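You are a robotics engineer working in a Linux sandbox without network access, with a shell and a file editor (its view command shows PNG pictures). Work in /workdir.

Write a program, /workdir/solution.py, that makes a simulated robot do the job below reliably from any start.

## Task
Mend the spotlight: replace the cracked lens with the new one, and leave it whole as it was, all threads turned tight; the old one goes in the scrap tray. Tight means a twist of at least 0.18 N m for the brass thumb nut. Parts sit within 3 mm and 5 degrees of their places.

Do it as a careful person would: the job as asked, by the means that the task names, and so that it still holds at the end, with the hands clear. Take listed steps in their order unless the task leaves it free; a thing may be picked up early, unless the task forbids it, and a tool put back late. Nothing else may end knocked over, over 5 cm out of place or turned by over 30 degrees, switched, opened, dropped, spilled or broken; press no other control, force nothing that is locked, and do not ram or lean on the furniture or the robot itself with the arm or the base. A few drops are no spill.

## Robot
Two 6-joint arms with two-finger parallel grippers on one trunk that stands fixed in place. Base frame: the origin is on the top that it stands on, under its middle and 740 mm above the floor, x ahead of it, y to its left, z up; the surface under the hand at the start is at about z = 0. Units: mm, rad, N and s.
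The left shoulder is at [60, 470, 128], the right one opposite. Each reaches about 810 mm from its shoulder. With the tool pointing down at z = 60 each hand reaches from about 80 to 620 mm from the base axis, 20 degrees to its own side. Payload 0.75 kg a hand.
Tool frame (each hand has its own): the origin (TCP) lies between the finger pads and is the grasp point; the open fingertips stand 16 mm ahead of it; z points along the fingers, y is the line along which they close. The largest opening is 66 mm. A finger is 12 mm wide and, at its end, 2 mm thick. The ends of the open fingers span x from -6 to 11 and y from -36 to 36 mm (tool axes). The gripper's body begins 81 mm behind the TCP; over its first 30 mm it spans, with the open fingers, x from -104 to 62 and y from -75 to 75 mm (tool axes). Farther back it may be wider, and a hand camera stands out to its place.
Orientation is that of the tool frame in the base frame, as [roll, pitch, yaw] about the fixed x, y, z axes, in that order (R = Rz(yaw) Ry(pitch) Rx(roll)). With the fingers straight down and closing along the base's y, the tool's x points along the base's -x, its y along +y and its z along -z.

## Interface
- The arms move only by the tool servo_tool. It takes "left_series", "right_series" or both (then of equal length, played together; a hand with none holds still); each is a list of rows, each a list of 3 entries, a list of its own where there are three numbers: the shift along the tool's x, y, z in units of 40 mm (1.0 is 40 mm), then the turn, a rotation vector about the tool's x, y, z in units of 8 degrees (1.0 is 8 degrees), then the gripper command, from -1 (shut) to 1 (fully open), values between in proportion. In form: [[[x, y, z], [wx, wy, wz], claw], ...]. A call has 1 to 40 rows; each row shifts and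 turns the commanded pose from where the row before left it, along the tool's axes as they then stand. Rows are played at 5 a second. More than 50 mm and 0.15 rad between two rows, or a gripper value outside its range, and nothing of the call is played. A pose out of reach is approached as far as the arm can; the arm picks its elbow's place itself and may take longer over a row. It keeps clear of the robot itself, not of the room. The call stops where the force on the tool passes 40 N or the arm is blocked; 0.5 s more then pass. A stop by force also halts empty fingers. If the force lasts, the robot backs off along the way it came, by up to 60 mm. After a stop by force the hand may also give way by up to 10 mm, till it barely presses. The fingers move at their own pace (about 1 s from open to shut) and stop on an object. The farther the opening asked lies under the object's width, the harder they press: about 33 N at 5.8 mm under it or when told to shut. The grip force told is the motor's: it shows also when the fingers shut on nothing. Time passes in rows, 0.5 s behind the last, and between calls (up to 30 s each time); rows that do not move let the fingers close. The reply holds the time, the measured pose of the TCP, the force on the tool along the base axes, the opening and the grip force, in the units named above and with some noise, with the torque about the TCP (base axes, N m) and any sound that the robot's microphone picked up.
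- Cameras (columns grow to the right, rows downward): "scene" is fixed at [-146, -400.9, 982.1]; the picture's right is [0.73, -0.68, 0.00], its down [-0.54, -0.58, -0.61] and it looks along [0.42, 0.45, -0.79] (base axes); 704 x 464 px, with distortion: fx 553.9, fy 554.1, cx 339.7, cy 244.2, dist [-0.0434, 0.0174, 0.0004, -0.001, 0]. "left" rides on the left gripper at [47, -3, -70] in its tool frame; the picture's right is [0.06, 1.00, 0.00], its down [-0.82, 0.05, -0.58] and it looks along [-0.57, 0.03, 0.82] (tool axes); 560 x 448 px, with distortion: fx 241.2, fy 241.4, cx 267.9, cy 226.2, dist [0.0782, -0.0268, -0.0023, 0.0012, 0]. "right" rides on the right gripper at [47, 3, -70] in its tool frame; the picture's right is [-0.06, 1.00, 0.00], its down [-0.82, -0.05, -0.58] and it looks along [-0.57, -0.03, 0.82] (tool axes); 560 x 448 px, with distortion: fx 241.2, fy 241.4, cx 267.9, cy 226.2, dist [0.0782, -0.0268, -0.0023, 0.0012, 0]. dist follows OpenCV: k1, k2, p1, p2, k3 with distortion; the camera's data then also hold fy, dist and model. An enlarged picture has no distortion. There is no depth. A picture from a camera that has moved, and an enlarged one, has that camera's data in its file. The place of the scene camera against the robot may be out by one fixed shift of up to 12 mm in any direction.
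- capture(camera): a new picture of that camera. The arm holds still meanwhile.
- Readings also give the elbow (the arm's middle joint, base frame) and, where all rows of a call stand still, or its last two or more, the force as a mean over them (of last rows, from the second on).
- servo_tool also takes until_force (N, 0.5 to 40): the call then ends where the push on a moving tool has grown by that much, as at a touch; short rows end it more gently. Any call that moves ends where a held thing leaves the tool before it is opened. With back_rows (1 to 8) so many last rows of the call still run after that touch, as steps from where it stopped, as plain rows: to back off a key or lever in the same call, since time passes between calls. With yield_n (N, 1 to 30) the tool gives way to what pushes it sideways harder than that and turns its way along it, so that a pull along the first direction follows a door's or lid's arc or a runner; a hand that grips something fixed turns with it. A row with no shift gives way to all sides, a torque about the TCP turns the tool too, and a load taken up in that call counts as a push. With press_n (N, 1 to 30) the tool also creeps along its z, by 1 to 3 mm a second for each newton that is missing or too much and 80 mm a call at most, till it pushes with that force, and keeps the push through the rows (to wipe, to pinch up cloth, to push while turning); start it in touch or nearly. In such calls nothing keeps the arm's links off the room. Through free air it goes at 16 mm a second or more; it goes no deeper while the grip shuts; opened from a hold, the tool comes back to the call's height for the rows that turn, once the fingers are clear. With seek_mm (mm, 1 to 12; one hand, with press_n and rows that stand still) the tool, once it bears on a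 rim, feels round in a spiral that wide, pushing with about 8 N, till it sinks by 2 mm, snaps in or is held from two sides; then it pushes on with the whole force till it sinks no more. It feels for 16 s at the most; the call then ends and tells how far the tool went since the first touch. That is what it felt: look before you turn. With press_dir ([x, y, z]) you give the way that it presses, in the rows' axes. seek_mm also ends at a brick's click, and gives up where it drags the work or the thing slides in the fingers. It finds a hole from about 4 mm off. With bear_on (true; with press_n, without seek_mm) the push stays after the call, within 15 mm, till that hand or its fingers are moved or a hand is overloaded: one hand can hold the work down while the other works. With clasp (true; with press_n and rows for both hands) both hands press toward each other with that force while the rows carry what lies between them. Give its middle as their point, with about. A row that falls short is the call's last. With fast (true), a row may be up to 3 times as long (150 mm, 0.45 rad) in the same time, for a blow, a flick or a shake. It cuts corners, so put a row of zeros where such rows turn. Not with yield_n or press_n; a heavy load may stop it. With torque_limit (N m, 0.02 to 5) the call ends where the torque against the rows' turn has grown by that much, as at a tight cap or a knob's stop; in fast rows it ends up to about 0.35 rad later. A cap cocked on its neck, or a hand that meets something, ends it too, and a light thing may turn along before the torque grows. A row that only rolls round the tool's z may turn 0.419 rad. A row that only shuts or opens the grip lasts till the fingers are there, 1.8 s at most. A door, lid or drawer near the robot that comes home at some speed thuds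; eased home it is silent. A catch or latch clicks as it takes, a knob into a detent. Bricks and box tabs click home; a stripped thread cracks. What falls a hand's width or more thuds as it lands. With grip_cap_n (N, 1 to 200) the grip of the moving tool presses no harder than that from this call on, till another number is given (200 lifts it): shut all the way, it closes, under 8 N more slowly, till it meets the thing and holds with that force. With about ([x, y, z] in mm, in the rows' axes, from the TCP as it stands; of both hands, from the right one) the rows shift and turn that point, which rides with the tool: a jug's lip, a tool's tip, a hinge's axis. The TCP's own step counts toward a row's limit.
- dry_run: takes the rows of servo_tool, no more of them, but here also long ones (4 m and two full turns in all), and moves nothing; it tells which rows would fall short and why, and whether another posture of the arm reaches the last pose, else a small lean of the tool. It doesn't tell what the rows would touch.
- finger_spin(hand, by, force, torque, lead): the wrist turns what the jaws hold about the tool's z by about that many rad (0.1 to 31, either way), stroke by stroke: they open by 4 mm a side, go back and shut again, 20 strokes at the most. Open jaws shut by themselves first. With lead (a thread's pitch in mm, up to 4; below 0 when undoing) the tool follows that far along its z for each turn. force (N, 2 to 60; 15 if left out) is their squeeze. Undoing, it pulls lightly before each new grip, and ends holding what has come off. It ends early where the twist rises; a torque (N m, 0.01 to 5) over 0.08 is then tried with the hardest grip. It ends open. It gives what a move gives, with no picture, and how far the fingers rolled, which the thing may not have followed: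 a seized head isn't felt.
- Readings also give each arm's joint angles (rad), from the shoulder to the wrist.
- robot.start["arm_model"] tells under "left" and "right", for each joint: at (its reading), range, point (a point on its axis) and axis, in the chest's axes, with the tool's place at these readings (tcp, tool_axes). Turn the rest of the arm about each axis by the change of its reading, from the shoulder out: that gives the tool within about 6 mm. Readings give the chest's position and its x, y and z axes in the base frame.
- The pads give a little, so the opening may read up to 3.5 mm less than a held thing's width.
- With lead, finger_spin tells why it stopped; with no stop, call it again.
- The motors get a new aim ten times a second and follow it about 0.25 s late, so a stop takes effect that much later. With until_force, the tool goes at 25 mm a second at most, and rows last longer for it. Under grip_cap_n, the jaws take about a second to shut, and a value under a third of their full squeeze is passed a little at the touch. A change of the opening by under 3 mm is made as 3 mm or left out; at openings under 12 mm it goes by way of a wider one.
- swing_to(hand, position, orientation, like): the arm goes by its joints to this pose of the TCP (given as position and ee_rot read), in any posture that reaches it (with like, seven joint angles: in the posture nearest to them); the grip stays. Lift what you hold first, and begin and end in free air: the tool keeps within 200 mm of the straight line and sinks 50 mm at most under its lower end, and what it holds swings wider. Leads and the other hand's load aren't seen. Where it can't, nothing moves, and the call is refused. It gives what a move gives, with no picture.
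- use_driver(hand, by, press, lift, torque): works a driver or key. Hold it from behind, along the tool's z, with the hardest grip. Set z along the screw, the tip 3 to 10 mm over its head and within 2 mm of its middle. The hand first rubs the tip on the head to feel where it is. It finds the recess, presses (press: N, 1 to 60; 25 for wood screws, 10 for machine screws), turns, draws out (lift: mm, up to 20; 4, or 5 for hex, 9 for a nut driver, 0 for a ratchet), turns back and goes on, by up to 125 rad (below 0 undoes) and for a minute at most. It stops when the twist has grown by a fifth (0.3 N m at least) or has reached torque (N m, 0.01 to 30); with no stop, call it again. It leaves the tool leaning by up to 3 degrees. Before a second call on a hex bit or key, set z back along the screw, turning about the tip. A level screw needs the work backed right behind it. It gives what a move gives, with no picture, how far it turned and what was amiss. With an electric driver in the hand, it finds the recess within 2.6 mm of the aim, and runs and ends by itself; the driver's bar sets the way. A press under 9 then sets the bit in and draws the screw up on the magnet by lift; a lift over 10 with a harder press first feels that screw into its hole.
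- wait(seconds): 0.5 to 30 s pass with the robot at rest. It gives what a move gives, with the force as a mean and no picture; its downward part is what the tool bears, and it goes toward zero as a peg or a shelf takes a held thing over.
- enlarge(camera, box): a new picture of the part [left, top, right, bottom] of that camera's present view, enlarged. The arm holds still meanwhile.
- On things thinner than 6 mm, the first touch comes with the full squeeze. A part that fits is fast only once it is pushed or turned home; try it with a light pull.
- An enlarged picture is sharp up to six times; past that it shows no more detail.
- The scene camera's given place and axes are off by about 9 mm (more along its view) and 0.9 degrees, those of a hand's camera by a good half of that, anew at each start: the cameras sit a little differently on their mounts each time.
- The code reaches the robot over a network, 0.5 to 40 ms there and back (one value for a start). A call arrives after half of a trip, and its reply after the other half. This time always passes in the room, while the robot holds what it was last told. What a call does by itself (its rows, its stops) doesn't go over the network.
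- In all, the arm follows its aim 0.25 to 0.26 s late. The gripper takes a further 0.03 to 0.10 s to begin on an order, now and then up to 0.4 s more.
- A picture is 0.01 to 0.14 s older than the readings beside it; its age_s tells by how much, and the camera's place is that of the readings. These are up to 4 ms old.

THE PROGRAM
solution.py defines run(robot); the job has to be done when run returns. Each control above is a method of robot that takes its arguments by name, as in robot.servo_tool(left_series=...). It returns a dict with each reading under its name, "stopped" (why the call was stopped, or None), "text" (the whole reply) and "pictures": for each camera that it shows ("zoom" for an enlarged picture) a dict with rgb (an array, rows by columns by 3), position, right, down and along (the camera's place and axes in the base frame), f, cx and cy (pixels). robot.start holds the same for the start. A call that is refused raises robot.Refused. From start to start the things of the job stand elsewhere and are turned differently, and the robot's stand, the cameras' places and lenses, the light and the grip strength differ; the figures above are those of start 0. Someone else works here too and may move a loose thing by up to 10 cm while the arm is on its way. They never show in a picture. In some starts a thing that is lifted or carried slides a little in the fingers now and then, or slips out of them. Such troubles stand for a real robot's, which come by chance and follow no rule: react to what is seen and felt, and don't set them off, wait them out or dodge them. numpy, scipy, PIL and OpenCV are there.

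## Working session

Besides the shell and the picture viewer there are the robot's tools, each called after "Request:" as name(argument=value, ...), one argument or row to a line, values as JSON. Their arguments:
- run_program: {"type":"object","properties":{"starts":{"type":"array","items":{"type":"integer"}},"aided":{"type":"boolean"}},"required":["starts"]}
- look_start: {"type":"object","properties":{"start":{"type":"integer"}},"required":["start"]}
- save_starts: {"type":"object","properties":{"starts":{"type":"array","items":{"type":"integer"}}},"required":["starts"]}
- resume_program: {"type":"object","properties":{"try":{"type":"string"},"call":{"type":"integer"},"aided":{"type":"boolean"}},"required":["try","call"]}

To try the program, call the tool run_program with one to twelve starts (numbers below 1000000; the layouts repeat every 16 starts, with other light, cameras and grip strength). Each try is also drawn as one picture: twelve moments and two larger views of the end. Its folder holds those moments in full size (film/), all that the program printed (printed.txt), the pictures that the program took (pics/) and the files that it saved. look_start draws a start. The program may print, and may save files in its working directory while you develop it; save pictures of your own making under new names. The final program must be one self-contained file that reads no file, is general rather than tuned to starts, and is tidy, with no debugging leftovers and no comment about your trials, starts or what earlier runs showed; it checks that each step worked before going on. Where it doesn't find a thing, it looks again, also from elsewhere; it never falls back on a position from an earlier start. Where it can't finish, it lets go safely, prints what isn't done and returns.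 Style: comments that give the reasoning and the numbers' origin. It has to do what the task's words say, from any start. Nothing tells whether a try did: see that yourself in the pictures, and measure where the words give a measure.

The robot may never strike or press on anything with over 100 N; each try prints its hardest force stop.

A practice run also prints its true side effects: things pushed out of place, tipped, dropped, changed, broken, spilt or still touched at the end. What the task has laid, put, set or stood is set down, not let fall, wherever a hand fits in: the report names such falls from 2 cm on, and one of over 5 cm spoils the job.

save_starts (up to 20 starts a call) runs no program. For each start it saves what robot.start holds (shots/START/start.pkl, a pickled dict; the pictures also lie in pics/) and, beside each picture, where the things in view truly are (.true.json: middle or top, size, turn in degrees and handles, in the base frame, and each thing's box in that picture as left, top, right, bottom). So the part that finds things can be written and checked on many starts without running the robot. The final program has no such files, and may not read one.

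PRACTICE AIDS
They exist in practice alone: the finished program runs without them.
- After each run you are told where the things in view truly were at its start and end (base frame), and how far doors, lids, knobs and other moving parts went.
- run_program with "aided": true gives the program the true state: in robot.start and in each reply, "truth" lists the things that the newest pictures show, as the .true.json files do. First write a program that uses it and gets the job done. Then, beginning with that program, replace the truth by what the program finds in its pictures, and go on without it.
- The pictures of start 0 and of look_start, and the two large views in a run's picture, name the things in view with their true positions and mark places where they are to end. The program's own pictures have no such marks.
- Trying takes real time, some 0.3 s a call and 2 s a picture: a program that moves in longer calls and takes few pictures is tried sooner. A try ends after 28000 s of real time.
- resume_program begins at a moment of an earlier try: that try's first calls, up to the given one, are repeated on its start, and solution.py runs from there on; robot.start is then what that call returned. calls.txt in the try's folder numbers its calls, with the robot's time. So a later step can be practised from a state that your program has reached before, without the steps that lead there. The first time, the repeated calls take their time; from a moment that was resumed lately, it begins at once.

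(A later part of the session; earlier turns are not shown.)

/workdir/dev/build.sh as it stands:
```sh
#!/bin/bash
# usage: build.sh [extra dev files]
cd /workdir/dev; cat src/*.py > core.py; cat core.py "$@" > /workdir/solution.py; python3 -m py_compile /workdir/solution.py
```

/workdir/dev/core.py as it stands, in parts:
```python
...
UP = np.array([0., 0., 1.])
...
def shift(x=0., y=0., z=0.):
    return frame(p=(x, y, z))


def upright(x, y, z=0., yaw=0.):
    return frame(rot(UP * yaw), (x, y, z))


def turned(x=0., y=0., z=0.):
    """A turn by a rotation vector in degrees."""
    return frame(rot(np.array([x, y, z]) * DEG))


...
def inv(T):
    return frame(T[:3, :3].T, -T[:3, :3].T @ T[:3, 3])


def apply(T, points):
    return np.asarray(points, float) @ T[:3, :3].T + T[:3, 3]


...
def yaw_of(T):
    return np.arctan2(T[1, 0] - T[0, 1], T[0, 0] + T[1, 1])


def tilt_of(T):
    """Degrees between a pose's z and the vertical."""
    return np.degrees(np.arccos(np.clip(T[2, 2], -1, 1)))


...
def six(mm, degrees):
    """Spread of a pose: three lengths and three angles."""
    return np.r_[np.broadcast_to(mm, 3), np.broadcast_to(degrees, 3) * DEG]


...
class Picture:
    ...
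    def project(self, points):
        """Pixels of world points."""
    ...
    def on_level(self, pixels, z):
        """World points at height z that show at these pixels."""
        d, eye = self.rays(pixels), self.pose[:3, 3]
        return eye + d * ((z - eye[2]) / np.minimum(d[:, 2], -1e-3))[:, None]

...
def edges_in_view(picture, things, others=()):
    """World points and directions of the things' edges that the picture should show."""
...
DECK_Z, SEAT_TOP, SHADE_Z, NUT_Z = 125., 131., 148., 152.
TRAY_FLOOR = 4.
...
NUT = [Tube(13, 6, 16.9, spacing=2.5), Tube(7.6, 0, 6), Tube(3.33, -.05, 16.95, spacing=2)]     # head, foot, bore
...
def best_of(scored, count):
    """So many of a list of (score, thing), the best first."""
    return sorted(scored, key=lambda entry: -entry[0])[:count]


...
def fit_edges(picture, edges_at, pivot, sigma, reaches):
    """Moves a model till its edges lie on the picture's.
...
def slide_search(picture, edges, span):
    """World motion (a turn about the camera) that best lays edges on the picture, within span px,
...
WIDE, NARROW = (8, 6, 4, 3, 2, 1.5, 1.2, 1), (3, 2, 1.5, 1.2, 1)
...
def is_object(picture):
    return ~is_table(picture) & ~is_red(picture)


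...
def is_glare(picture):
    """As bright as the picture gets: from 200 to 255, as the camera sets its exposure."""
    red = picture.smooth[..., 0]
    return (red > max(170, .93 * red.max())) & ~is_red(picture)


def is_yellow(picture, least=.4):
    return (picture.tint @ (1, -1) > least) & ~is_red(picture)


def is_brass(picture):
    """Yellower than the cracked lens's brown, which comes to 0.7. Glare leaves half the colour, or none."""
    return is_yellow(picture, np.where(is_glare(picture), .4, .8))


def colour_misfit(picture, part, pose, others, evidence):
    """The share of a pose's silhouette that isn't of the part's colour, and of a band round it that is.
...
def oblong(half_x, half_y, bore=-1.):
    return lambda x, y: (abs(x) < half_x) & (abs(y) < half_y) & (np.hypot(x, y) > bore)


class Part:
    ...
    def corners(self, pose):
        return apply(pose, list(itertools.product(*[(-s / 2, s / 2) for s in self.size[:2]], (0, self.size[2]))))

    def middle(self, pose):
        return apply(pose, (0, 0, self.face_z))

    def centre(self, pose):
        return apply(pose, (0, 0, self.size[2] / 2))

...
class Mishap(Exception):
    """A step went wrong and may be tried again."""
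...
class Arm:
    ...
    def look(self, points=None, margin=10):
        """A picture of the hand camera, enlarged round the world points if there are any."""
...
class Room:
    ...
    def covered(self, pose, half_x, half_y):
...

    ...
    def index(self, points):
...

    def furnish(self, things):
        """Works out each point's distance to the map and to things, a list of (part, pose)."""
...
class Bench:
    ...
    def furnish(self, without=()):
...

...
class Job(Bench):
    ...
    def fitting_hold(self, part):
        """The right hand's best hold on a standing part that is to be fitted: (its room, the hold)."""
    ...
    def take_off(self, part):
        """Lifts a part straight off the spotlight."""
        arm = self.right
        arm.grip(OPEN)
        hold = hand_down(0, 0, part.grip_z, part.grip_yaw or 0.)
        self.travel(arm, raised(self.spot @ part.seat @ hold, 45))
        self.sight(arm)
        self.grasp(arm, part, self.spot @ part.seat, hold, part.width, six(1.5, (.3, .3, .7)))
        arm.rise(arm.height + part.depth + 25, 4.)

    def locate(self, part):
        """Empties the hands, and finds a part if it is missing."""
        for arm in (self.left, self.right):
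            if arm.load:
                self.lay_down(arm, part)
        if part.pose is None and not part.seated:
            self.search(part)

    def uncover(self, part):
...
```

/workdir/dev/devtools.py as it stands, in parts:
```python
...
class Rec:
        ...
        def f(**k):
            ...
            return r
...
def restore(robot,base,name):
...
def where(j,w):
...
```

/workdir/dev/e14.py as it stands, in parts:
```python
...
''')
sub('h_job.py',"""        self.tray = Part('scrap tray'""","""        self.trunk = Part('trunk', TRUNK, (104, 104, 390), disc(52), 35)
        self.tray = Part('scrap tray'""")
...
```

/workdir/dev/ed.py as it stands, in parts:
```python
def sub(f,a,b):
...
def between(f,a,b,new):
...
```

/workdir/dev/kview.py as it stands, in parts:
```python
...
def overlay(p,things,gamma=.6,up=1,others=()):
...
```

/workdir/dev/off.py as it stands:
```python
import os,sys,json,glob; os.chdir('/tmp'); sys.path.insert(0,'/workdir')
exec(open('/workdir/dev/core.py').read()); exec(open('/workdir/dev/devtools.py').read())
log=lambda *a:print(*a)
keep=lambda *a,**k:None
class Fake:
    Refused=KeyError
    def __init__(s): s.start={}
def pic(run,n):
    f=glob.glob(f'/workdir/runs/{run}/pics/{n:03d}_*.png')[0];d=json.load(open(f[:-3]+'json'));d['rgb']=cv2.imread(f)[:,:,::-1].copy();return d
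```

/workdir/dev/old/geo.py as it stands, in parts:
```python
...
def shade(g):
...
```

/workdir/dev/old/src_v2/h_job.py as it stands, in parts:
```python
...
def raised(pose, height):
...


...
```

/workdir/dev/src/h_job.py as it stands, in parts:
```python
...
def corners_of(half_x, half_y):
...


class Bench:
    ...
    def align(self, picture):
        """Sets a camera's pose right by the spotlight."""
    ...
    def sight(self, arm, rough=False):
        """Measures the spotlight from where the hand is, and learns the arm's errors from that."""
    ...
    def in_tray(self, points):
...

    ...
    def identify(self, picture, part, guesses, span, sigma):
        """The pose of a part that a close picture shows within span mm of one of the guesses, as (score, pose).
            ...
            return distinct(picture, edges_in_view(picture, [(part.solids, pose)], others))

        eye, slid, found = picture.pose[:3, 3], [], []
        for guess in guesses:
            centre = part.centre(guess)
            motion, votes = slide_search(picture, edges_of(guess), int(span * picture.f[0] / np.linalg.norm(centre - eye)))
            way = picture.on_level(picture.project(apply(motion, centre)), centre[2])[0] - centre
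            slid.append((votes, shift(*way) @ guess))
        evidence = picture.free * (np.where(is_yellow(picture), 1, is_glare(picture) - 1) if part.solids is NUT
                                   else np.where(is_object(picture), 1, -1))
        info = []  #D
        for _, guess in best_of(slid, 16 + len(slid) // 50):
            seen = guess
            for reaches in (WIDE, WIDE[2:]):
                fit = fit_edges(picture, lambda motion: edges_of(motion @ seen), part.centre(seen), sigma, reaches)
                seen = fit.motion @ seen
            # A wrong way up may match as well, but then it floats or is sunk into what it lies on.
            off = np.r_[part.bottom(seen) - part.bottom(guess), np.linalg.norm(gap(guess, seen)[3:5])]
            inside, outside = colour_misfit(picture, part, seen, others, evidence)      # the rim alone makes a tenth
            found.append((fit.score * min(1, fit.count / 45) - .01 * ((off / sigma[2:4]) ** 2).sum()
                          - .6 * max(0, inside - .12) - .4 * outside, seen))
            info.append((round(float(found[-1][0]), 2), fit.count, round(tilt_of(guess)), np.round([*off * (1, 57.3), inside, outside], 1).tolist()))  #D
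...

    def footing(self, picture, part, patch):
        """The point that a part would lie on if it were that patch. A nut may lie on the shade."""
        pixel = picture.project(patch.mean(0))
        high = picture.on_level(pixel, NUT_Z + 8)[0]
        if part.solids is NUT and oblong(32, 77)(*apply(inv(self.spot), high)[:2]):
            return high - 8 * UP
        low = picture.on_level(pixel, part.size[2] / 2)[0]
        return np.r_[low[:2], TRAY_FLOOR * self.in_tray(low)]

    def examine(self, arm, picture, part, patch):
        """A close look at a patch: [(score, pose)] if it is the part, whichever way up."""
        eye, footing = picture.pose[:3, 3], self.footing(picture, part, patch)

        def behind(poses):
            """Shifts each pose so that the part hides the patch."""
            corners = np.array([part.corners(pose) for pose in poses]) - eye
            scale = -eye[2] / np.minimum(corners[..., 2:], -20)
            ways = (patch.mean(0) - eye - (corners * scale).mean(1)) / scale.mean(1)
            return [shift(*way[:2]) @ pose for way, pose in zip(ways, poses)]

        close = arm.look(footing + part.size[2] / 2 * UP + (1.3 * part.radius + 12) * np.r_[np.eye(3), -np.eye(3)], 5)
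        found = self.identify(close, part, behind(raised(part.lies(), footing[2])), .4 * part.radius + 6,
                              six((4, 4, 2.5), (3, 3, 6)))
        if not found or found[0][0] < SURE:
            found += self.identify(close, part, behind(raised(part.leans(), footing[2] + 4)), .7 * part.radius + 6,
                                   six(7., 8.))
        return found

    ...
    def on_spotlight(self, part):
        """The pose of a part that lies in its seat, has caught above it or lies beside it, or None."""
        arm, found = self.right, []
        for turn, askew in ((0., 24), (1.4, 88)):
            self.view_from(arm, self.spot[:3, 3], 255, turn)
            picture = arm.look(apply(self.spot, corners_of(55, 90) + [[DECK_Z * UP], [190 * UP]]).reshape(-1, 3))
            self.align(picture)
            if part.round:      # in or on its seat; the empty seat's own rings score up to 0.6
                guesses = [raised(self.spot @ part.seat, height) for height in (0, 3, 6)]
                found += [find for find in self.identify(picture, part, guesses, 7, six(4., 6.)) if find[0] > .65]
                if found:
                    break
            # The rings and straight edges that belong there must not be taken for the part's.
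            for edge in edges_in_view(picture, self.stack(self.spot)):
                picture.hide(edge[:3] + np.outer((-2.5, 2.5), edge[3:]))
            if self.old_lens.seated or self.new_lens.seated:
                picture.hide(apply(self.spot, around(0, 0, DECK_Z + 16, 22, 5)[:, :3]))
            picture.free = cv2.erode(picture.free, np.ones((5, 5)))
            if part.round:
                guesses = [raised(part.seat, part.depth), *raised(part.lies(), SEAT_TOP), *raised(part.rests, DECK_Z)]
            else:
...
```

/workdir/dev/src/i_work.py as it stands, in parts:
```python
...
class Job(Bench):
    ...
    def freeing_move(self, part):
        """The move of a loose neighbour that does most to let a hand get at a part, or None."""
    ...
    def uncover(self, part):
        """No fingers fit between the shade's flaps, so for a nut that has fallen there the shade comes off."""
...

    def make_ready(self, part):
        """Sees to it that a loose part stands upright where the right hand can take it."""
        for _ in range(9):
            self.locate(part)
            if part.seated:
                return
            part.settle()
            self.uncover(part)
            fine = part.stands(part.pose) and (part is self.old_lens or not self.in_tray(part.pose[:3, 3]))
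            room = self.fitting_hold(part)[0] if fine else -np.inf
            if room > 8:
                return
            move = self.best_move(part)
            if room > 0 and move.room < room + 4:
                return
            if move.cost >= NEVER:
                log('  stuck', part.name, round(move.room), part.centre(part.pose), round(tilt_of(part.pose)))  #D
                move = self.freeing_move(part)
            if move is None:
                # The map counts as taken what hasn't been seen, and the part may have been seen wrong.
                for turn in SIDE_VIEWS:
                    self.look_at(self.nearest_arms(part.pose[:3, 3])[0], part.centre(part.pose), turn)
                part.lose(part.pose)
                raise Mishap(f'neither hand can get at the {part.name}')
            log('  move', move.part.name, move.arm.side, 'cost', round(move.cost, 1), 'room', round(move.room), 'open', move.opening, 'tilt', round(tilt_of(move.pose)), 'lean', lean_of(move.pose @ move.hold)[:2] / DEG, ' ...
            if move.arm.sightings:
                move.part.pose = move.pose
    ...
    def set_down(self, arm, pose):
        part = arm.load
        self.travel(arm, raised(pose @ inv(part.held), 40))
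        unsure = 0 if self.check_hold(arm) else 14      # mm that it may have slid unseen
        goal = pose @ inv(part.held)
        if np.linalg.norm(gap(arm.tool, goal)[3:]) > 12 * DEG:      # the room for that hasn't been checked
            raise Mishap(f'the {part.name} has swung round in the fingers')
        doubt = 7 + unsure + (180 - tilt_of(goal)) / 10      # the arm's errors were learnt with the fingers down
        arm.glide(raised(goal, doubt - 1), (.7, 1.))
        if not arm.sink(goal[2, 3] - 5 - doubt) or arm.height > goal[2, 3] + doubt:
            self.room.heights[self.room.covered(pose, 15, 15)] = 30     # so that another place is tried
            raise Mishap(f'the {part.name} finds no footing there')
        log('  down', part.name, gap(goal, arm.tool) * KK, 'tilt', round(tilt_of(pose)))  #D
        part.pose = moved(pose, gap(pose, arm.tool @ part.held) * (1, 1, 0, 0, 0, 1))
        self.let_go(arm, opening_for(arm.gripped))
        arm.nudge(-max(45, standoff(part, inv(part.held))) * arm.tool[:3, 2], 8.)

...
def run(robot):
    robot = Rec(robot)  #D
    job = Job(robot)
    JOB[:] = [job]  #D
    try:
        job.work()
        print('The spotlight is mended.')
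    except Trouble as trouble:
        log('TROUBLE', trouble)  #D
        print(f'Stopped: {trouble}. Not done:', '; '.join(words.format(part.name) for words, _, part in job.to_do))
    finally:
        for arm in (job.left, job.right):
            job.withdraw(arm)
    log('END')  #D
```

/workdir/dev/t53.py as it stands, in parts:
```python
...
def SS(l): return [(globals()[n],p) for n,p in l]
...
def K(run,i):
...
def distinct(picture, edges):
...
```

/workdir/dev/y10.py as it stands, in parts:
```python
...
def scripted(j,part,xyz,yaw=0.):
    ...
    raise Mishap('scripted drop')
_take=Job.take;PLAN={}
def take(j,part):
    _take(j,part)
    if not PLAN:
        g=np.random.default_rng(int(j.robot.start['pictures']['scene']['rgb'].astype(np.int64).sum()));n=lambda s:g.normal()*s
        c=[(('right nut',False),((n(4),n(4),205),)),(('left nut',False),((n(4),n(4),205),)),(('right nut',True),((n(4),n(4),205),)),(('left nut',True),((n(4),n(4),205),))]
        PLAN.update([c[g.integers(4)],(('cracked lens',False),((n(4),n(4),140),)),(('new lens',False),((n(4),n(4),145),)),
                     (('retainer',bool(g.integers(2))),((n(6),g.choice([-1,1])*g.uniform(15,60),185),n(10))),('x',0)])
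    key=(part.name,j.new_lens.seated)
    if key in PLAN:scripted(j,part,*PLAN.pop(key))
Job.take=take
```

View /workdir/pics/a.png

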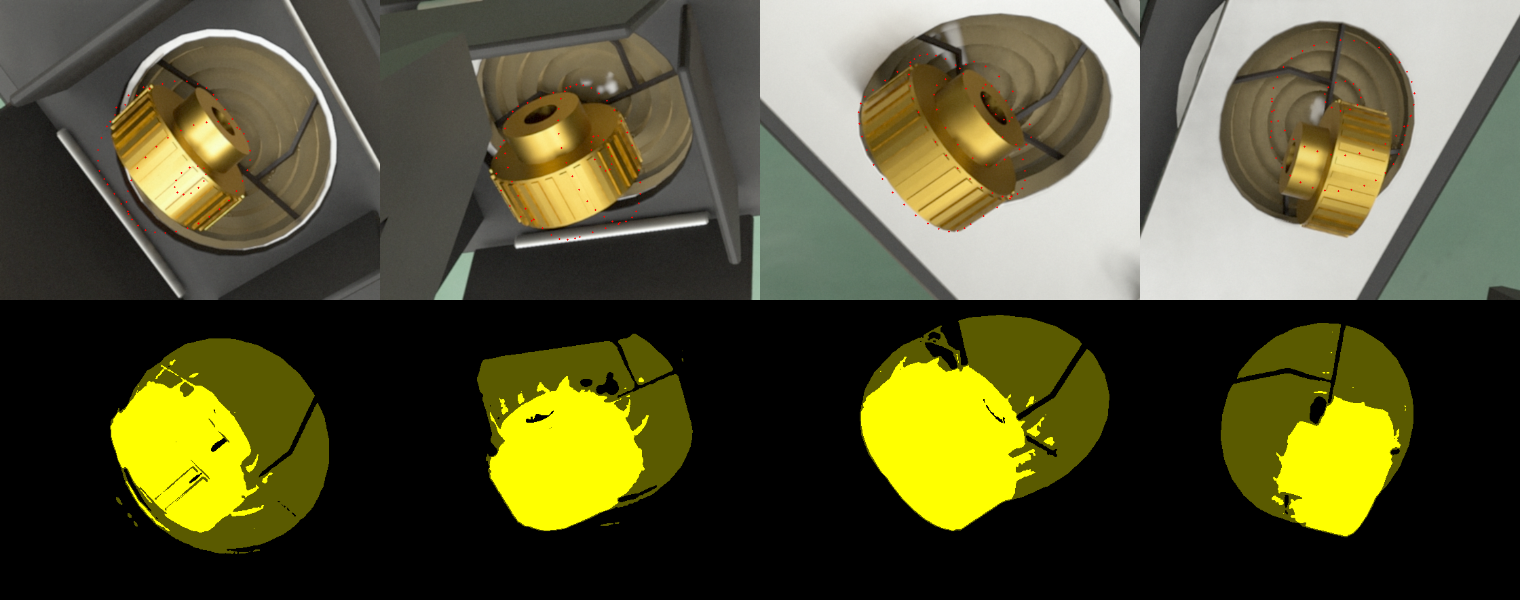

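```bash
cd /workdir/dev; cat ed.py; cp -r src old/src_v7; cat > e15.py <<'EOF'
from ed import *
between('h_job.py','    def footing(self, picture, part, patch):','    def examine(','''    def footing(self, picture, part, patch):
        """The point that a part would lie on if it were that patch. A nut may lie on top of another part."""
        pixel, half = picture.project(patch.mean(0)), part.size[2] / 2
        faces = [(other.middle(pose)[2], other.face, pose) for other, pose in self.known()
                 if part.solids is NUT and other not in (self.tray, self.trunk) and tilt_of(pose) < 8]
        for level, face, pose in best_of(faces, len(faces)):
            point = picture.on_level(pixel, level + half)[0] - half * UP
            if face(*apply(inv(pose), point)[:2]):
                return point
        point = picture.on_level(pixel, half)[0]
        return np.r_[point[:2], TRAY_FLOOR * self.in_tray(point)]

''')
sub('h_job.py','''        evidence = picture.free * (np.where(is_yellow(picture), 1, is_glare(picture) - 1) if part.solids is NUT
                                   else np.where(is_object(picture), 1, -1))
''','''        if part.solids is NUT:      # glare and pale yellow may be the nut or not
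            evidence = picture.free * np.where(is_brass(picture), 1, (is_yellow(picture) | is_glare(picture)) - 1)
        else:
            evidence = picture.free * np.where(is_object(picture), 1, -1)
''')
sub('h_job.py','''            picture = arm.look(apply(self.spot, corners_of(55, 90) + [[DECK_Z * UP], [190 * UP]]).reshape(-1, 3))
            self.align(picture)
            if part.round:      # in or on its seat; the empty seat's own rings score up to 0.6
                guesses = [raised(self.spot @ part.seat, height) for height in (0, 3, 6)]
                found += [find for find in self.identify(picture, part, guesses, 7, six(4., 6.)) if find[0] > .65]
                if found:
                    break
''','''            self.sight(arm)
            if part.round:      # in its seat or with one side up on the rim; the empty seat's rings score up to 0.6
                guesses = [part.seat] + [part.seat @ turned(z=yaw) @ shift(3, 0, 3) @ turned(y=-8)
                                         for yaw in range(0, 360, 45)]
                close = arm.look(part.corners(self.spot @ part.seat), 30)
                found += [find for find in self.identify(close, part, self.spot @ guesses, 3, six(3., 4.))
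                          if find[0] > .65]
                if found:
                    break
            picture = arm.look(apply(self.spot, corners_of(55, 90) + [[DECK_Z * UP], [190 * UP]]).reshape(-1, 3))
            self.align(picture)
''')
EOF
python3 e15.py; ./build.sh devtools.py; cat > t63.py <<'EOF'
exec(open('/workdir/dev/t53.py').read().split('def distinct')[0])
run=sys.argv[1];j=restore(Fake(),run,'s13');out=[]
log=lambda *a:print(*a)
keep=lambda *a,**k:None
for k in map(int,sys.argv[3:]):
    d,p=K(run,k);oth=SS(d['others']);part=j.nuts[1]
    class O: pass
    def known():
        r=[]
        for s,P in oth:
            o=next(x for x in j.parts+[j.body,j.tray,j.trunk] if x.solids is s);r.append((o,P))
        return r
    j.known=known
    G=[shift(0,0,float(sys.argv[2]))@g for g in d['guesses']]
    # keep the guesses on the same line of sight
    eye=p.pose[:3,3];H=[]
    for g0,g in zip(d['guesses'],G):
        c=part.centre(g);w=p.on_level(p.project(part.centre(g0)),c[2])[0]-c;H.append(shift(*w)@g)
    print(k,[(round(s,2),part.centre(P),round(tilt_of(P))) for s,P in j.identify(p,part,H,d['span'],d['sigma'])])
EOF
python3 t63.py 041_start116 -9 13 15 17 38 40 42 2>&1 | cut -c1-260
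```

```text
def sub(f,a,b):
    f='/workdir/dev/src/'+f;s=open(f).read();assert s.count(a)==1,(f,a,s.count(a));open(f,'w').write(s.replace(a,b))
def between(f,a,b,new):
    f='/workdir/dev/src/'+f;s=open(f).read();assert s.count(a)==1,(f,a,s.count(a));i=s.index(a);j=len(s) if b is None else s.index(b,i)
    open(f,'w').write(s[:i]+new+s[j:])
  identify left nut 50 [(0.43, 66, 50, [1.9, 1.7, 0.1, 0.2]), (0.32, 67, 50, [-1.2, 2.5, 0.0, 0.3]), (0.27, 68, 50, [0.8, 0.8, 0.1, 0.3]), (0.27, 63, 50, [-2.8, 1.5, 0.1, 0.3])] [298.68 -90.36 156.63] 52
  judge [fit(0.49 n69), fit(0.40 n89)]
13 [(np.float64(0.43), array([298.68, -90.36, 156.63]), 52)]
  identify left nut 50 [(0.67, 77, 90, [-0.6, 0.6, 0.0, 0.2]), (0.34, 61, 50, [-1.9, 0.7, 0.1, 0.2]), (0.32, 69, 90, [0.8, 1.0, 0.1, 0.3]), (0.3, 70, 90, [0.4, 1.1, 0.0, 0.3])] [296.51 -92.47 155.37] 89
  judge [fit(0.76 n87), fit(0.56 n76)]
15 [(np.float64(0.67), array([296.51, -92.47, 155.37]), 89)]
  identify left nut 50 [(0.29, 65, 50, [2.8, 1.9, 0.2, 0.4]), (0.27, 68, 50, [-1.3, 0.5, 0.0, 0.3]), (0.26, 69, 50, [-2.9, 0.4, 0.0, 0.3]), (0.25, 65, 50, [-0.1, 1.1, 0.1, 0.5])] [289.5  -94.79 157.53] 52
17 []
  identify left nut 50 [(0.36, 76, 90, [-1.9, 0.5, 0.0, 0.3]), (0.34, 77, 90, [0.4, 0.5, 0.0, 0.1]), (0.26, 86, 180, [-0.4, 1.8, 0.0, 0.1]), (0.22, 65, 90, [-2.0, 0.7, 0.0, 0.3])] [296.34 -94.12 154.15] 90
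38 []
  identify left nut 50 [(0.29, 63, 50, [1.3, 0.7, 0.0, 0.2]), (0.27, 64, 50, [0.3, 1.9, 0.0, 0.3]), (0.19, 65, 50, [-0.5, 2.1, 0.1, 0.4]), (0.18, 64, 50, [-2.7, 1.7, 0.1, 0.4])] [296.92 -92.07 155.84] 50
40 []
  identify left nut 50 [(0.75, 62, 90, [0.7, 0.5, 0.0, 0.0]), (0.33, 58, 50, [1.7, 2.1, 0.0, 0.2]), (0.33, 57, 0, [0.6, 3.9, 0.0, 0.2]), (0.32, 60, 50, [-0.5, 1.2, 0.0, 0.2])] [296.53 -93.51 156.67] 90
  judge [fit(0.73 n66), fit(0.46 n79)]
42 [(np.float64(0.75), array([296.53, -93.51, 156.67]), 90)]
```

```bash
cd /workdir/dev; cat > t64.py <<'EOF'
exec(open('/workdir/dev/t53.py').read().split('def distinct')[0])
run=sys.argv[1];j=restore(Fake(),run,'s13');ims=[]
for k in map(int,sys.argv[3:]):
    d,p=K(run,k);others=SS(d['others']);part=j.nuts[1];eye=p.pose[:3,3]
    G=[shift(0,0,float(sys.argv[2]))@g for g in d['guesses']];H=[]
    for g0,g in zip(d['guesses'],G):
        c=part.centre(g);w=p.on_level(p.project(part.centre(g0)),c[2])[0]-c;H.append(shift(*w)@g)
    ev=p.free*np.where(is_brass(p),1,(is_yellow(p)|is_glare(p))-1)
    eo=lambda P:distinct(p,edges_in_view(p,[(NUT,P)],others))
    res=[]
    for g in H:
        c=part.centre(g);m,v=slide_search(p,eo(g),int(d['span']*p.f[0]/np.linalg.norm(c-eye)))
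        w=p.on_level(p.project(apply(m,c)),c[2])[0]-c
        for tag,seen in(('slid',shift(*w)@g),('plain',g)):
            for reaches in(WIDE,WIDE[2:]):
                fit=fit_edges(p,lambda mm:eo(mm@seen),part.centre(seen),d['sigma'],reaches);seen=fit.motion@seen
            i,o=colour_misfit(p,part,seen,others,ev)
            res.append((round(fit.score-.6*max(0,i-.12)-.4*o,2),round(fit.score,2),tag,round(float(v),1),round(tilt_of(seen)),np.round(part.centre(seen)).tolist(),seen))
    vs=sorted([r[3] for r in res if r[2]=='slid'])[::-1]
    res.sort(key=lambda r:-r[0]);print(k,'16th vote',vs[15],[tuple(map(str,r[:6])) for r in res[:3]])
    ims.append(cv2.resize(kview.overlay(p,[(NUT,res[0][6])],1.5,1,others),(380,300)))
cv2.imwrite('/workdir/pics/a.png',np.hstack(ims)[:,:,::-1])
EOF
python3 t64.py 041_start116 -9 13 17 38 40 2>&1 | tr -d "'" | cut -c1-300
```

```text
13 16th vote 4.7 [(0.44, 0.51, slid, 5.7, 52, [299.0, -90.0, 157.0]), (0.37, 0.43, plain, 4.5, 47, [299.0, -91.0, 152.0]), (0.36, 0.44, slid, 3.7, 48, [297.0, -92.0, 156.0])]
17 16th vote 4.7 [(0.74, 0.81, plain, 4.5, 91, [296.0, -93.0, 156.0]), (0.59, 0.67, plain, 3.8, 90, [296.0, -92.0, 156.0]), (0.45, 0.5, plain, 5.1, 53, [297.0, -92.0, 153.0])]
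38 16th vote 3.6 [(0.69, 0.74, plain, 4.8, 90, [296.0, -92.0, 155.0]), (0.69, 0.74, plain, 3.7, 90, [296.0, -92.0, 155.0]), (0.39, 0.42, plain, 3.0, 56, [297.0, -93.0, 155.0])]
40 16th vote 4.2 [(0.64, 0.68, plain, 3.7, 90, [296.0, -93.0, 155.0]), (0.34, 0.36, plain, 3.8, 53, [298.0, -92.0, 153.0]), (0.32, 0.4, plain, 4.0, 87, [297.0, -92.0, 155.0])]
```

```bash
cd /workdir/dev; cat > e16.py <<'EOF'
from ed import *
sub('h_job.py','''        for _, guess in best_of(slid, 16 + len(slid) // 50):
            seen = guess
''','''        # Knurls and rings can mislead the slide, so where the guesses are few they are also fitted as they are.
        for guess in [pose for _, pose in best_of(slid, 16 + len(slid) // 50)] + list(guesses) * (len(guesses) <= 50):
            seen = guess
''')
EOF
python3 e16.py; ./build.sh devtools.py; time python3 t63.py 041_start116 -9 13 17 38 40 2>&1 | grep -v identify| cut -c1-260
cat >> y10.py <<'EOF'
_scrap=Job.scrap
def scrap(j,part):
    _scrap(j,part)
    for p in (j.new_lens,j.old_lens):
        P=p.pose;p.pose=None;r=j.on_spotlight(p);p.pose=P;log('DROP probe of empty seat',p.name,None if r is None else r[:3,3])
Job.scrap=scrap
EOF
./build.sh devtools.py y10.py
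```

```text
  judge [fit(0.49 n69), fit(0.40 n89)]
13 [(np.float64(0.43), array([298.68, -90.36, 156.63]), 52)]
  judge [fit(0.80 n78), fit(0.50 n88)]
17 [(np.float64(0.74), array([296.2 , -92.64, 156.02]), 91)]
  judge [fit(0.73 n88), fit(0.51 n77)]
38 [(np.float64(0.69), array([296.06, -92.44, 154.68]), 90)]
  judge [fit(0.68 n89), fit(0.47 n77)]
40 [(np.float64(0.64), array([296.32, -92.51, 155.35]), 90)]
real	0m26.700s
user	0m26.698s
sys	0m0.165s
```

Request:
run_program(
  starts=[115,116,113,117],
)

```text
start 115: the program ran to its end; ended at 783 s after 411 calls; force stops 0; side effects: none; picture: runs/042_start115/film.png
truly, at the start (base frame, mm): new lens middle [144.0, -21.0, 9.0], turned -130.0 degrees; lens retainer middle [290.0, -80.0, 137.0], turned -90.0 degrees; light shade middle [290.0, -80.0, 174.0], turned -90.0 degrees; brass thumb nut middle [290.0, -20.0, 160.0], turned -90.0 degrees; brass thumb nut middle [290.0, -140.0, 160.0], turned -90.0 degrees; cracked lens middle [290.0, -80.0, 134.0], turned -90.0 degrees; scrap tray top [247.0, -292.0, 4.0], turned -96.0 degrees; scrap tray middle [247.0, -292.0, 15.0], turned -96.0 degrees; leaflet middle [461.0, 282.0, 133.0], turned -94.0 degrees; stopwatch middle [160.0, 340.0, 9.0], turned -78.0 degrees
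truly, at the end (base frame, mm): new lens middle [144.0, -21.0, 9.0], turned -130.0 degrees; lens retainer middle [290.0, -80.0, 137.0], turned -90.0 degrees; light shade middle [373.0, -281.0, 26.0], turned -90.0 degrees; brass thumb nut middle [283.0, -89.0, 152.0], turned -167.0 degrees; brass thumb nut middle [145.0, -233.0, 9.0], turned 121.0 degrees; cracked lens middle [290.0, -80.0, 134.0], turned -90.0 degrees; scrap tray top [247.0, -292.0, 4.0], turned -96.0 degrees; scrap tray middle [247.0, -292.0, 15.0], turned -96.0 degrees; leaflet middle [461.0, 282.0, 133.0], turned -94.0 degrees; stopwatch middle [160.0, 340.0, 9.0], turned -78.0 degrees
Trying again: scripted drop.
Trying again: the left nut lies between the shade's flaps.
Trying again: neither hand can get at the left nut.
Trying again: neither hand can get at the left nut.
Trying again: neither hand can get at the left nut.
Trying again: neither hand can get at the left nut.
Trying again: neither hand can get at the left nut.
Trying again: neither hand can get at the left nut.
Trying again: neither hand can get at the left nut.
Trying again: neither hand can get at the left nut.
Trying again: neither hand can get at the left nut.
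Stopped: neither hand can get at the left nut. Not done: take the left nut off; take the left nut off; take the shade off; take the retainer off; put the cracked lens in the scrap tray; see that the cracked lens lies in the scrap tray; put the new lens in its place; put the retainer in its place; put the shade in its place; put the right nut on and tighten it; put the left nut on and tighten it; see that the cracked lens lies in the scrap tray

start 116: the program ran to its end; ended at 1494 s after 1002 calls; force stops 0; side effects: none; picture: runs/042_start116/film.png
truly, at the start (base frame, mm): new lens middle [168.0, 29.0, 9.0], turned 120.0 degrees; lens retainer middle [290.0, -80.0, 137.0], turned -90.0 degrees; light shade middle [290.0, -80.0, 174.0], turned -90.0 degrees; brass thumb nut middle [290.0, -20.0, 160.0], turned -90.0 degrees; brass thumb nut middle [290.0, -140.0, 160.0], turned -90.0 degrees; cracked lens middle [290.0, -80.0, 134.0], turned -90.0 degrees; scrap tray top [386.0, -383.0, 4.0], turned -103.0 degrees; scrap tray middle [386.0, -383.0, 15.0], turned -103.0 degrees; leaflet middle [497.0, 292.0, 133.0], turned -110.0 degrees; stopwatch middle [160.0, 340.0, 9.0], turned -78.0 degrees
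truly, at the end (base frame, mm): new lens middle [290.0, -80.0, 134.0], turned -102.0 degrees; lens retainer middle [290.0, -81.0, 137.0], turned -89.0 degrees; light shade middle [289.0, -80.0, 174.0], turned -90.0 degrees; brass thumb nut middle [290.0, -20.0, 161.0], turned 173.0 degrees; brass thumb nut middle [290.0, -140.0, 161.0], turned 122.0 degrees; cracked lens middle [384.0, -380.0, 13.0], turned 14.0 degrees; scrap tray top [386.0, -383.0, 4.0], turned -103.0 degrees; scrap tray middle [386.0, -383.0, 15.0], turned -103.0 degrees; leaflet middle [497.0, 292.0, 133.0], turned -110.0 degrees; stopwatch middle [160.0, 340.0, 9.0], turned -78.0 degrees
Trying again: scripted drop.
Trying again: the left nut lies between the shade's flaps.
Trying again: scripted drop.
Trying again: the retainer has swung round in the fingers.
Trying again: the retainer finds no footing there.
Trying again: the retainer finds no footing there.
Trying again: the retainer finds no footing there.
Trying again: the right hand has no free way.
Trying again: the right hand has no free way.
Trying again: scripted drop.
Trying again: scripted drop.
Trying again: neither hand can get at the shade.
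Trying again: the right nut is not where it was.
Trying again: the left nut has left the fingers.
The spotlight is mended.

start 113: the program ran to its end; ended at 1179 s after 747 calls; force stops 0; side effects: none; picture: runs/042_start113/film.png
truly, at the start (base frame, mm): new lens middle [295.0, 115.0, 9.0], turned -91.0 degrees; lens retainer middle [290.0, -80.0, 137.0], turned -90.0 degrees; light shade middle [290.0, -80.0, 174.0], turned -90.0 degrees; brass thumb nut middle [290.0, -20.0, 160.0], turned -90.0 degrees; brass thumb nut middle [290.0, -140.0, 160.0], turned -90.0 degrees; cracked lens middle [290.0, -80.0, 134.0], turned -90.0 degrees; scrap tray top [467.0, -253.0, 4.0], turned -115.0 degrees; scrap tray middle [467.0, -253.0, 15.0], turned -115.0 degrees
truly, at the end (base frame, mm): new lens middle [290.0, -80.0, 134.0], turned 27.0 degrees; lens retainer middle [291.0, -79.0, 137.0], turned -90.0 degrees; light shade middle [290.0, -79.0, 174.0], turned -90.0 degrees; brass thumb nut middle [290.0, -20.0, 161.0], turned -161.0 degrees; brass thumb nut middle [290.0, -140.0, 161.0], turned 141.0 degrees; cracked lens middle [465.0, -252.0, 13.0], turned -85.0 degrees; scrap tray top [467.0, -253.0, 4.0], turned -115.0 degrees; scrap tray middle [467.0, -253.0, 15.0], turned -115.0 degrees
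Trying again: scripted drop.
Trying again: the left nut lies between the shade's flaps.
Trying again: scripted drop.
Trying again: scripted drop.
Trying again: scripted drop.
The spotlight is mended.

start 117: the program ran to its end; ended at 1270 s after 818 calls; force stops 0; side effects: none; picture: runs/042_start117/film.png
truly, at the start (base frame, mm): new lens middle [246.0, -220.0, 9.0], turned -28.0 degrees; lens retainer middle [290.0, -80.0, 137.0], turned -90.0 degrees; light shade middle [290.0, -80.0, 174.0], turned -90.0 degrees; brass thumb nut middle [290.0, -20.0, 160.0], turned -90.0 degrees; brass thumb nut middle [290.0, -140.0, 160.0], turned -90.0 degrees; cracked lens middle [290.0, -80.0, 134.0], turned -90.0 degrees; scrap tray top [490.0, -336.0, 4.0], turned -87.0 degrees; leaflet middle [449.0, 315.0, 133.0], turned -89.0 degrees; stopwatch middle [160.0, 340.0, 9.0], turned -78.0 degrees; scrap tray middle [490.0, -336.0, 15.0], turned -87.0 degrees
truly, at the end (base frame, mm): new lens middle [290.0, -80.0, 134.0], turned 59.0 degrees; lens retainer middle [290.0, -81.0, 137.0], turned 90.0 degrees; light shade middle [289.0, -80.0, 174.0], turned -90.0 degrees; brass thumb nut middle [290.0, -20.0, 160.0], turned 134.0 degrees; brass thumb nut middle [290.0, -140.0, 160.0], turned 50.0 degrees; cracked lens middle [488.0, -338.0, 13.0], turned 160.0 degrees; scrap tray top [491.0, -342.0, 4.0], turned -86.0 degrees; leaflet middle [449.0, 315.0, 133.0], turned -89.0 degrees; stopwatch middle [160.0, 340.0, 9.0], turned -78.0 degrees; scrap tray middle [491.0, -342.0, 15.0], turned -86.0 degrees
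Trying again: scripted drop.
Trying again: scripted drop.
Trying again: scripted drop.
Trying again: scripted drop.
Trying again: the right nut lies between the shade's flaps.
The spotlight is mended.
```

```bash
cd /workdir/dev; ./ld 042_start115 170 | head -30; grep -h 'stuck' /workdir/runs/042_start115/log.txt | head -3; ./ld 042_start116 170 | grep -v '# servo' | head -70; grep -h -A3 'STEP put the cracked' /dev/null; grep -h 'probe' /workdir/runs/042_*/log.txt
```

```text
== 042_start115
141 DROP left nut from [ -4.96  -0.54 205.06] -> []
141 MISHAP scripted drop
151  id left nut n50 0.72/44 off[-2.5, 0.3, 0.1, 0.2] 2nd 0.39@0 at [280, -85, 149] tilt 180 k13
151 MISHAP the left nut lies between the shade's flaps
190 MISHAP neither hand can get at the left nut
199  id left nut n50 0.44/65 off[1.7, 2.7, 0.0, 0.2] 2nd 0.43@90 at [278, -88, 153] tilt 3 k18
199  id left nut n396 0.66/71 off[-5.7, 0.5, 0.1, 0.3] 2nd 0.63@180 at [280, -84, 150] tilt 180 k19
205  id left nut n50 -0.1/49 off[0.7, 7.1, 1.0, 0.0] 2nd -0.17@50 at [253, -148, 138] tilt 57 k20
205  id left nut n396 -0.08/37 off[-4.3, 3.9, 1.0, 0.0] 2nd -0.09@90 at [270, -149, 137] tilt 56 k21
207  id left nut n50 0.68/69 off[-2.3, 1.2, 0.0, 0.1] 2nd 0.68@180 at [280, -87, 149] tilt 179 k22
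207  id left nut n396 0.73/69 off[-5.8, 0.1, 0.0, 0.0] 2nd 0.72@180 at [280, -87, 150] tilt 180 k23
219 MISHAP neither hand can get at the left nut
407 TROUBLE neither hand can get at the left nut
[ 178  298.1]   stuck left nut -5 [279.51 -84.51 148.92] 180
[ 207  361.3]   stuck left nut -5 [279.69 -86.72 149.68] 180
[ 228  404.0]   stuck left nut -5 [279.73 -84.2  149.13] 180
== 042_start116
139 DROP left nut from [ -2.59  -2.52 205.65] -> []
139 MISHAP scripted drop
149  id left nut n50 0.68/41 off[-1.8, 0.5, 0.1, 0.3] 2nd 0.36@50 at [290, -89, 150] tilt 0 k13
149  id left nut n396 0.75/43 off[-5.9, 0.3, 0.1, 0.3] 2nd 0.75@0 at [290, -89, 150] tilt 0 k14
149 MISHAP the left nut lies between the shade's flaps
176 move left nut right cost 9.8 room 0 open 34 tilt 0 lean [ 0.81 -9.7 ]
223 DROP retainer from [  4.95  58.81 184.83] -> []
223 MISHAP scripted drop
231  id retainer n98 0.27/111 off[-1.8, 5.8, 0.0, 0.1] 2nd 0.15@12 at [282, -81, 155] tilt 12 k25
231  id retainer n918 0.53/102 off[-5.1, 7.6, 0.0, 0.0] 2nd 0.41@45 at [301, -15, 118] tilt 42 k26
236  id retainer n322 0.08/140 off[-5.7, 0.9, 0.1, 0.2] 2nd 0.03@0 at [278, -88, 158] tilt 24 k29
236 move retainer left cost 4.0 room 16 open 66.0 tilt 42 lean [-13.12  11.25]
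278 move retainer left cost 4.0 room 16 open 66.0 tilt 42 lean [-13.12  11.25]
296 MISHAP the retainer has swung round in the fingers
308 MISHAP the retainer finds no footing there
330 MISHAP the retainer finds no footing there
441 DROP cracked lens from [  5.41   5.05 140.97] -> []
441 MISHAP scripted drop
452  id cracked lens n9 0.88/140 off[0.1, 0.5, 0.0, 0.0] 2nd 0.84@8 at [292, -88, 134] tilt 0 k50
485  id new lens n9 0.59/124 off[-0.3, 0.9, 0.0, 0.0] 2nd 0.54@8 at [291, -90, 134] tilt 1 k55
487  id new lens n30 0.21/80 off[2.8, 3.9, 0.0, 0.0] 2nd 0.19@0 at [299, -89, 160] tilt 94 k57
492  id new lens n9 0.58/124 off[-0.0, 0.8, 0.0, 0.0] 2nd 0.54@8 at [290, -87, 134] tilt 1 k59
494  id new lens n30 0.21/49 off[1.0, 9.4, 0.0, 0.0] 2nd 0.19@90 at [287, -91, 139] tilt 9 k61
494 DROP probe of empty seat new lens None
499  id cracked lens n9 0.58/130 off[-0.2, 0.6, 0.0, 0.0] 2nd 0.58@8 at [291, -90, 134] tilt 1 k63
501  id cracked lens n28 0.35/52 off[5.3, 5.4, 0.0, 0.0] 2nd 0.25@90 at [262, -92, 163] tilt 85 k65
506  id cracked lens n9 0.58/126 off[-0.3, 0.9, 0.0, 0.0] 2nd 0.57@8 at [290, -87, 134] tilt 1 k67
508  id cracked lens n28 0.21/71 off[5.7, 0.9, 0.0, 0.0] 2nd 0.21@90 at [282, -85, 163] tilt 91 k69
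508 DROP probe of empty seat cracked lens None
513 move new lens right cost 3.6 room 5 open 66.0 tilt 0 lean [  0. -10.]
563 DROP new lens from [ -1.13   6.47 144.42] -> []
563 MISHAP scripted drop
574  id new lens n9 0.85/137 off[0.2, 0.4, 0.0, 0.0] 2nd 0.85@0 at [292, -87, 134] tilt 0 k77
671 MISHAP neither hand can get at the shade
683  id shade n108 0.75/379 off[-1.2, 0.7, 0.0, 0.0] 2nd 0.73@0 at [144, -156, 26] tilt 1 k89
728 MISHAP the right nut is not where it was
740  id right nut n50 0.76/62 off[-2.4, 0.4, 0.0, 0.0] 2nd 0.74@0 at [257, -284, 6] tilt 0 k98
820 move left nut right cost 2.6 room 10 open 46 tilt 0 lean [-5.04  8.64]
860 MISHAP the left nut has left the fingers
873  id left nut n50 0.83/67 off[-0.9, 0.6, 0.0, 0.0] 2nd 0.83@90 at [189, -290, 12] tilt 91 k112
873 move left nut right cost 4.7 room 23 open 46 tilt 91 lean [ 0.39 -0.4 ]
900 move left nut right cost 0.6 room 26 open 46 tilt 50 lean [20.92 21.5 ]
[ 335  533.6] DROP probe of empty seat new lens None
[ 349  557.3] DROP probe of empty seat cracked lens None
[ 494  735.8] DROP probe of empty seat new lens None
[ 508  761.1] DROP probe of empty seat cracked lens None
[ 376  605.0] DROP probe of empty seat new lens None
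[ 390  630.2] DROP probe of empty seat cracked lens None
```

```bash
cd /workdir/dev; grep -n "uncover" src/*; awk -F'[][ ]+' '$2>=645 && $2<=690' /workdir/runs/042_start116/log.txt | grep -v 'sink\|pic ' | cut -c1-190 | head -30; grep -h 'place for' /workdir/runs/042_start116/log.txt | cut -c1-150
```

```text
src/i_work.py:183:    def uncover(self, part):
src/i_work.py:199:            self.uncover(part)
[ 654  944.2]   ended retainer [ 0.28 -0.27  0.02 -1.12  0.55 -0.62] [3.8 5.9 8.4]
[ 659  948.2]   measure retainer 0.91 1 [-0.26 -0.52  0.03 -0.21  0.16  0.72]
[ 659  948.2] CHECKPOINT s4 call 659
[ 659  948.2] STEP put the shade in its place
[ 659  948.2]   grip shade room -15 roll -0.0 lean 0
[ 659  948.2]   stuck shade -15 [ 144.67 -152.49   26.5 ] 0
[ 659  948.2]   travel right [291.31 -90.36 178.9 ] -> [ 131.8  -200.8   226.62] roll 0.0 n 21 top 227 min 11 [11, 30, 30, 24, 28, 32, 32, 32, 32, 32, 32]
[ 663  953.9]   travel right [ 133.66 -201.03  226.27] -> [ 109.47 -116.98  226.62] roll 2.22 n 22 top 227 min 32 [32, 32, 32, 32, 32, 32, 32, 32, 32, 32, 32]
[ 667  960.9]   travel right [ 110.53 -119.46  228.27] -> [ 192.88 -139.21  226.62] roll -2.22 n 41 top 228 min 32 [32, 32, 32, 32, 32, 32, 32, 32, 32, 32, 32, 32, 32, 32, 32, 32, 32, 32, 32
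[ 671  971.7] MISHAP neither hand can get at the shade
[ 671  971.7] STEP put the shade in its place
[ 677  975.8] scene fit(0.77 n650) [ 2.71  0.53 -1.84]
[ 677  975.8]   travel right [ 190.26 -140.46  273.85] -> [ 131.8 -200.8  220. ] roll 0.0 n 23 top 274 min 32 [32, 32, 32, 32, 32, 32, 32, 32, 32, 32, 32, 32]
[ 683  985.4]   identify shade 108 [(0.75, 379, 0, [-1.2, 0.7, 0.0, 0.0]), (0.73, 354, 0, [-1.5, 0.4, 0.0, 0.0]), (0.73, 353, 0, [-1.5, 0.4, 0.0, 0.0]), (0.73, 353, 0, [-1.5, 0.4, 0.0, 0.0])
[ 683  985.4]   comb right [ 144.67 -152.49    0.  ] 0.0 [0.75] []
[ 683  985.4]   grip shade room 28 roll 0.0 lean 0
[ 683  985.4]   grip shade room 28 roll 0.0 lean 0
[ 684  991.0]   travel right [ 132.58 -199.83  222.54] -> [ 143.89 -154.79  116.17] roll 0.0 n 12 top 223 min 32 [32, 32, 32, 32, 32, 32]
[ 687  994.1]   measure shade 0.75 1 [ 0.31  0.67 -0.74  0.81 -0.13  0.01]
[  83  140.8]   place for right nut [ 205. -275.    0.] tilt 0 lean [-0.25 -0.06] clear 30 cost 6
[ 164  285.9]   place for shade [ 145. -155.    0.] tilt 0 lean [-0.21 -0.09] clear 28 cost 133
[ 189  324.7]   place for left nut [ 205. -335.    0.] tilt 0 lean [-7.12  7.19] clear 26 cost 59
[ 292  463.7]   place for retainer [115.  85.   0.] tilt 0 lean [28.69 -7.82] clear 15 cost 420
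[ 301  477.6]   place for retainer [100. 100.   3.] tilt 0 lean [ 4.18 46.65] clear 21 cost 465
[ 313  499.5]   place for retainer [100.  156.5  73.1] tilt 90 lean [43.01  6.77] clear 25 cost 157
[ 335  525.7]   place for retainer [190.  171.5  73.1] tilt 90 lean [40.84  5.85] clear 30 cost 163
[ 358  546.9]   place for retainer [289.96 120.75  73.1 ] tilt 90 lean [ 25.41 -31.97] clear 25 cost 177
[ 393  607.2]   place for retainer [ 400. -230.    0.] tilt 0 lean [ 0.19 49.74] clear 25 cost 246
[ 468  701.4]   place for cracked lens [ 382.05 -389.15    4.  ] tilt 0 lean [0.11 0.05] clear 27 cost 0
[ 527  796.1]   place for new lens [ 280. -305.    0.] tilt 0 lean [ 0.89 10.  ] clear 26 cost 93
[ 833 1227.3]   place for left nut [ 205. -275.    0.] tilt 0 lean [-4.93  8.89] clear 32 cost 11
[ 886 1293.2]   place for left nut [ 200.4  -270.4     6.05] tilt 50 lean [-28.31 -28.29] clear 32 cost 14
[ 913 1331.6]   place for left nut [ 205. -275.    0.] tilt 0 lean [19.27  5.09] clear 32 cost 30
```

```bash
cd /workdir/dev; cat > t65.py <<'EOF'
exec(open('/workdir/dev/t53.py').read().split('def distinct')[0])
log=lambda *a:print(*a)
ims=[]
for ck in('s13','s12','s9','s8','s5','s4'):
    try:j=restore(Fake(),'042_start116',ck)
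    except Exception as e:print(ck,e);continue
    if j.shade.pose is not None:print(ck,j.shade.pose[:3,3],yaw_of(j.shade.pose),j.fitting_hold(j.shade)[0])
    j.furnish([j.shade]);ims.append(cv2.applyColorMap(np.clip(j.room.level[::-1,::-1]*.85,0,255).astype(np.uint8),cv2.COLORMAP_JET)[40:,60:220])
cv2.imwrite('/workdir/pics/a.png',cv2.resize(np.hstack(ims),None,fx=1.6,fy=1.6,interpolation=cv2.INTER_NEAREST))
EOF
python3 t65.py && echo OK
```

```text
  grip shade room 28 roll -0.0 lean 0
s12 [ 144.67 -152.49    0.  ] 1.31298383236348 28.27692413330078
  grip shade room 28 roll -0.0 lean 0
s9 [ 144.67 -152.49    0.  ] 1.31298383236348 28.27692413330078
  grip shade room -15 roll -0.0 lean 0
s8 [ 144.67 -152.49    0.  ] 1.31298383236348 -15.0
  grip shade room -15 roll -0.0 lean 0
s5 [ 144.67 -152.49    0.  ] 1.31298383236348 -15.0
  grip shade room -15 roll -0.0 lean 0
s4 [ 144.67 -152.49    0.  ] 1.31298383236348 -15.0
OK
```

```bash
cd /workdir/dev; cat > e17.py <<'EOF'
from ed import *
sub('i_work.py','''            self.room.heights[self.room.covered(pose, 15, 15)] = 30     # so that another place is tried
''','''            place = self.room.covered(upright(*part.centre(pose)), 15, 15)
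            self.room.heights[place] = 30       # so that another one is tried
''')
between('i_work.py','    def uncover(self, part):','    def make_ready(','''    def uncover(self, part, cover):
        """If a nut has fallen into the middle of the shade or the retainer, that comes off to get it out."""
        x, y, z = apply(inv(self.spot), part.centre(part.pose))
        if part in self.nuts and cover.seated and oblong(30, 26)(x, y) and z > DECK_Z:
            in_the_way = [other for other in self.nuts + [cover] if other.seated]
            self.to_do[:0] = [*map(self.removal, in_the_way + [part]),
                              *map(self.mounting, in_the_way[::-1] if self.new_lens.seated else ())]
            raise Mishap(f'the {part.name} has fallen into the {cover.name}')

''')
sub('i_work.py','''            self.uncover(part)
''','''            self.uncover(part, self.shade)      # no fingers fit between its flaps
''')
sub('i_work.py','''                move = self.freeing_move(part)
''','''                self.uncover(part, self.retainer)
                move = self.freeing_move(part)
''')
sub('i_work.py','''        print(f'Stopped: {trouble}. Not done:', '; '.join(words.format(part.name) for words, _, part in job.to_do))
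''','''        not_done = dict.fromkeys(step.words.format(step.part.name) for step in job.to_do)
        print(f'Stopped: {trouble}. Not done:', '; '.join(not_done))
''')
EOF
python3 e17.py; python3 - <<'EOF'
s=open('/workdir/dev/y10.py').read();s=s[:s.index('_scrap=Job.scrap')];open('/workdir/dev/y10.py','w').write(s)
# nuts only, into the middle, in both phases
t=s[:s.index('_take=Job.take')]+'''_take=Job.take;PLAN={}
def take(j,part):
    _take(j,part)
    if not PLAN:
        g=np.random.default_rng(int(j.robot.start['pictures']['scene']['rgb'].astype(np.int64).sum()));n=lambda s:g.normal()*s
        c=[(('right nut',False),((n(4),n(4),205),)),(('left nut',False),((n(4),n(4),205),)),(('right nut',True),((n(4),n(4),205),)),(('left nut',True),((n(4),n(4),205),))]
        PLAN.update([c[g.integers(4)],('x',0)])
        PLAN.update([c[2+g.integers(2)]])
    key=(part.name,j.new_lens.seated)
    if key in PLAN:scripted(j,part,*PLAN.pop(key))
Job.take=take
'''
open('/workdir/dev/y11.py','w').write(t)
EOF
./build.sh devtools.py y11.py; echo built
```

```text
built
```

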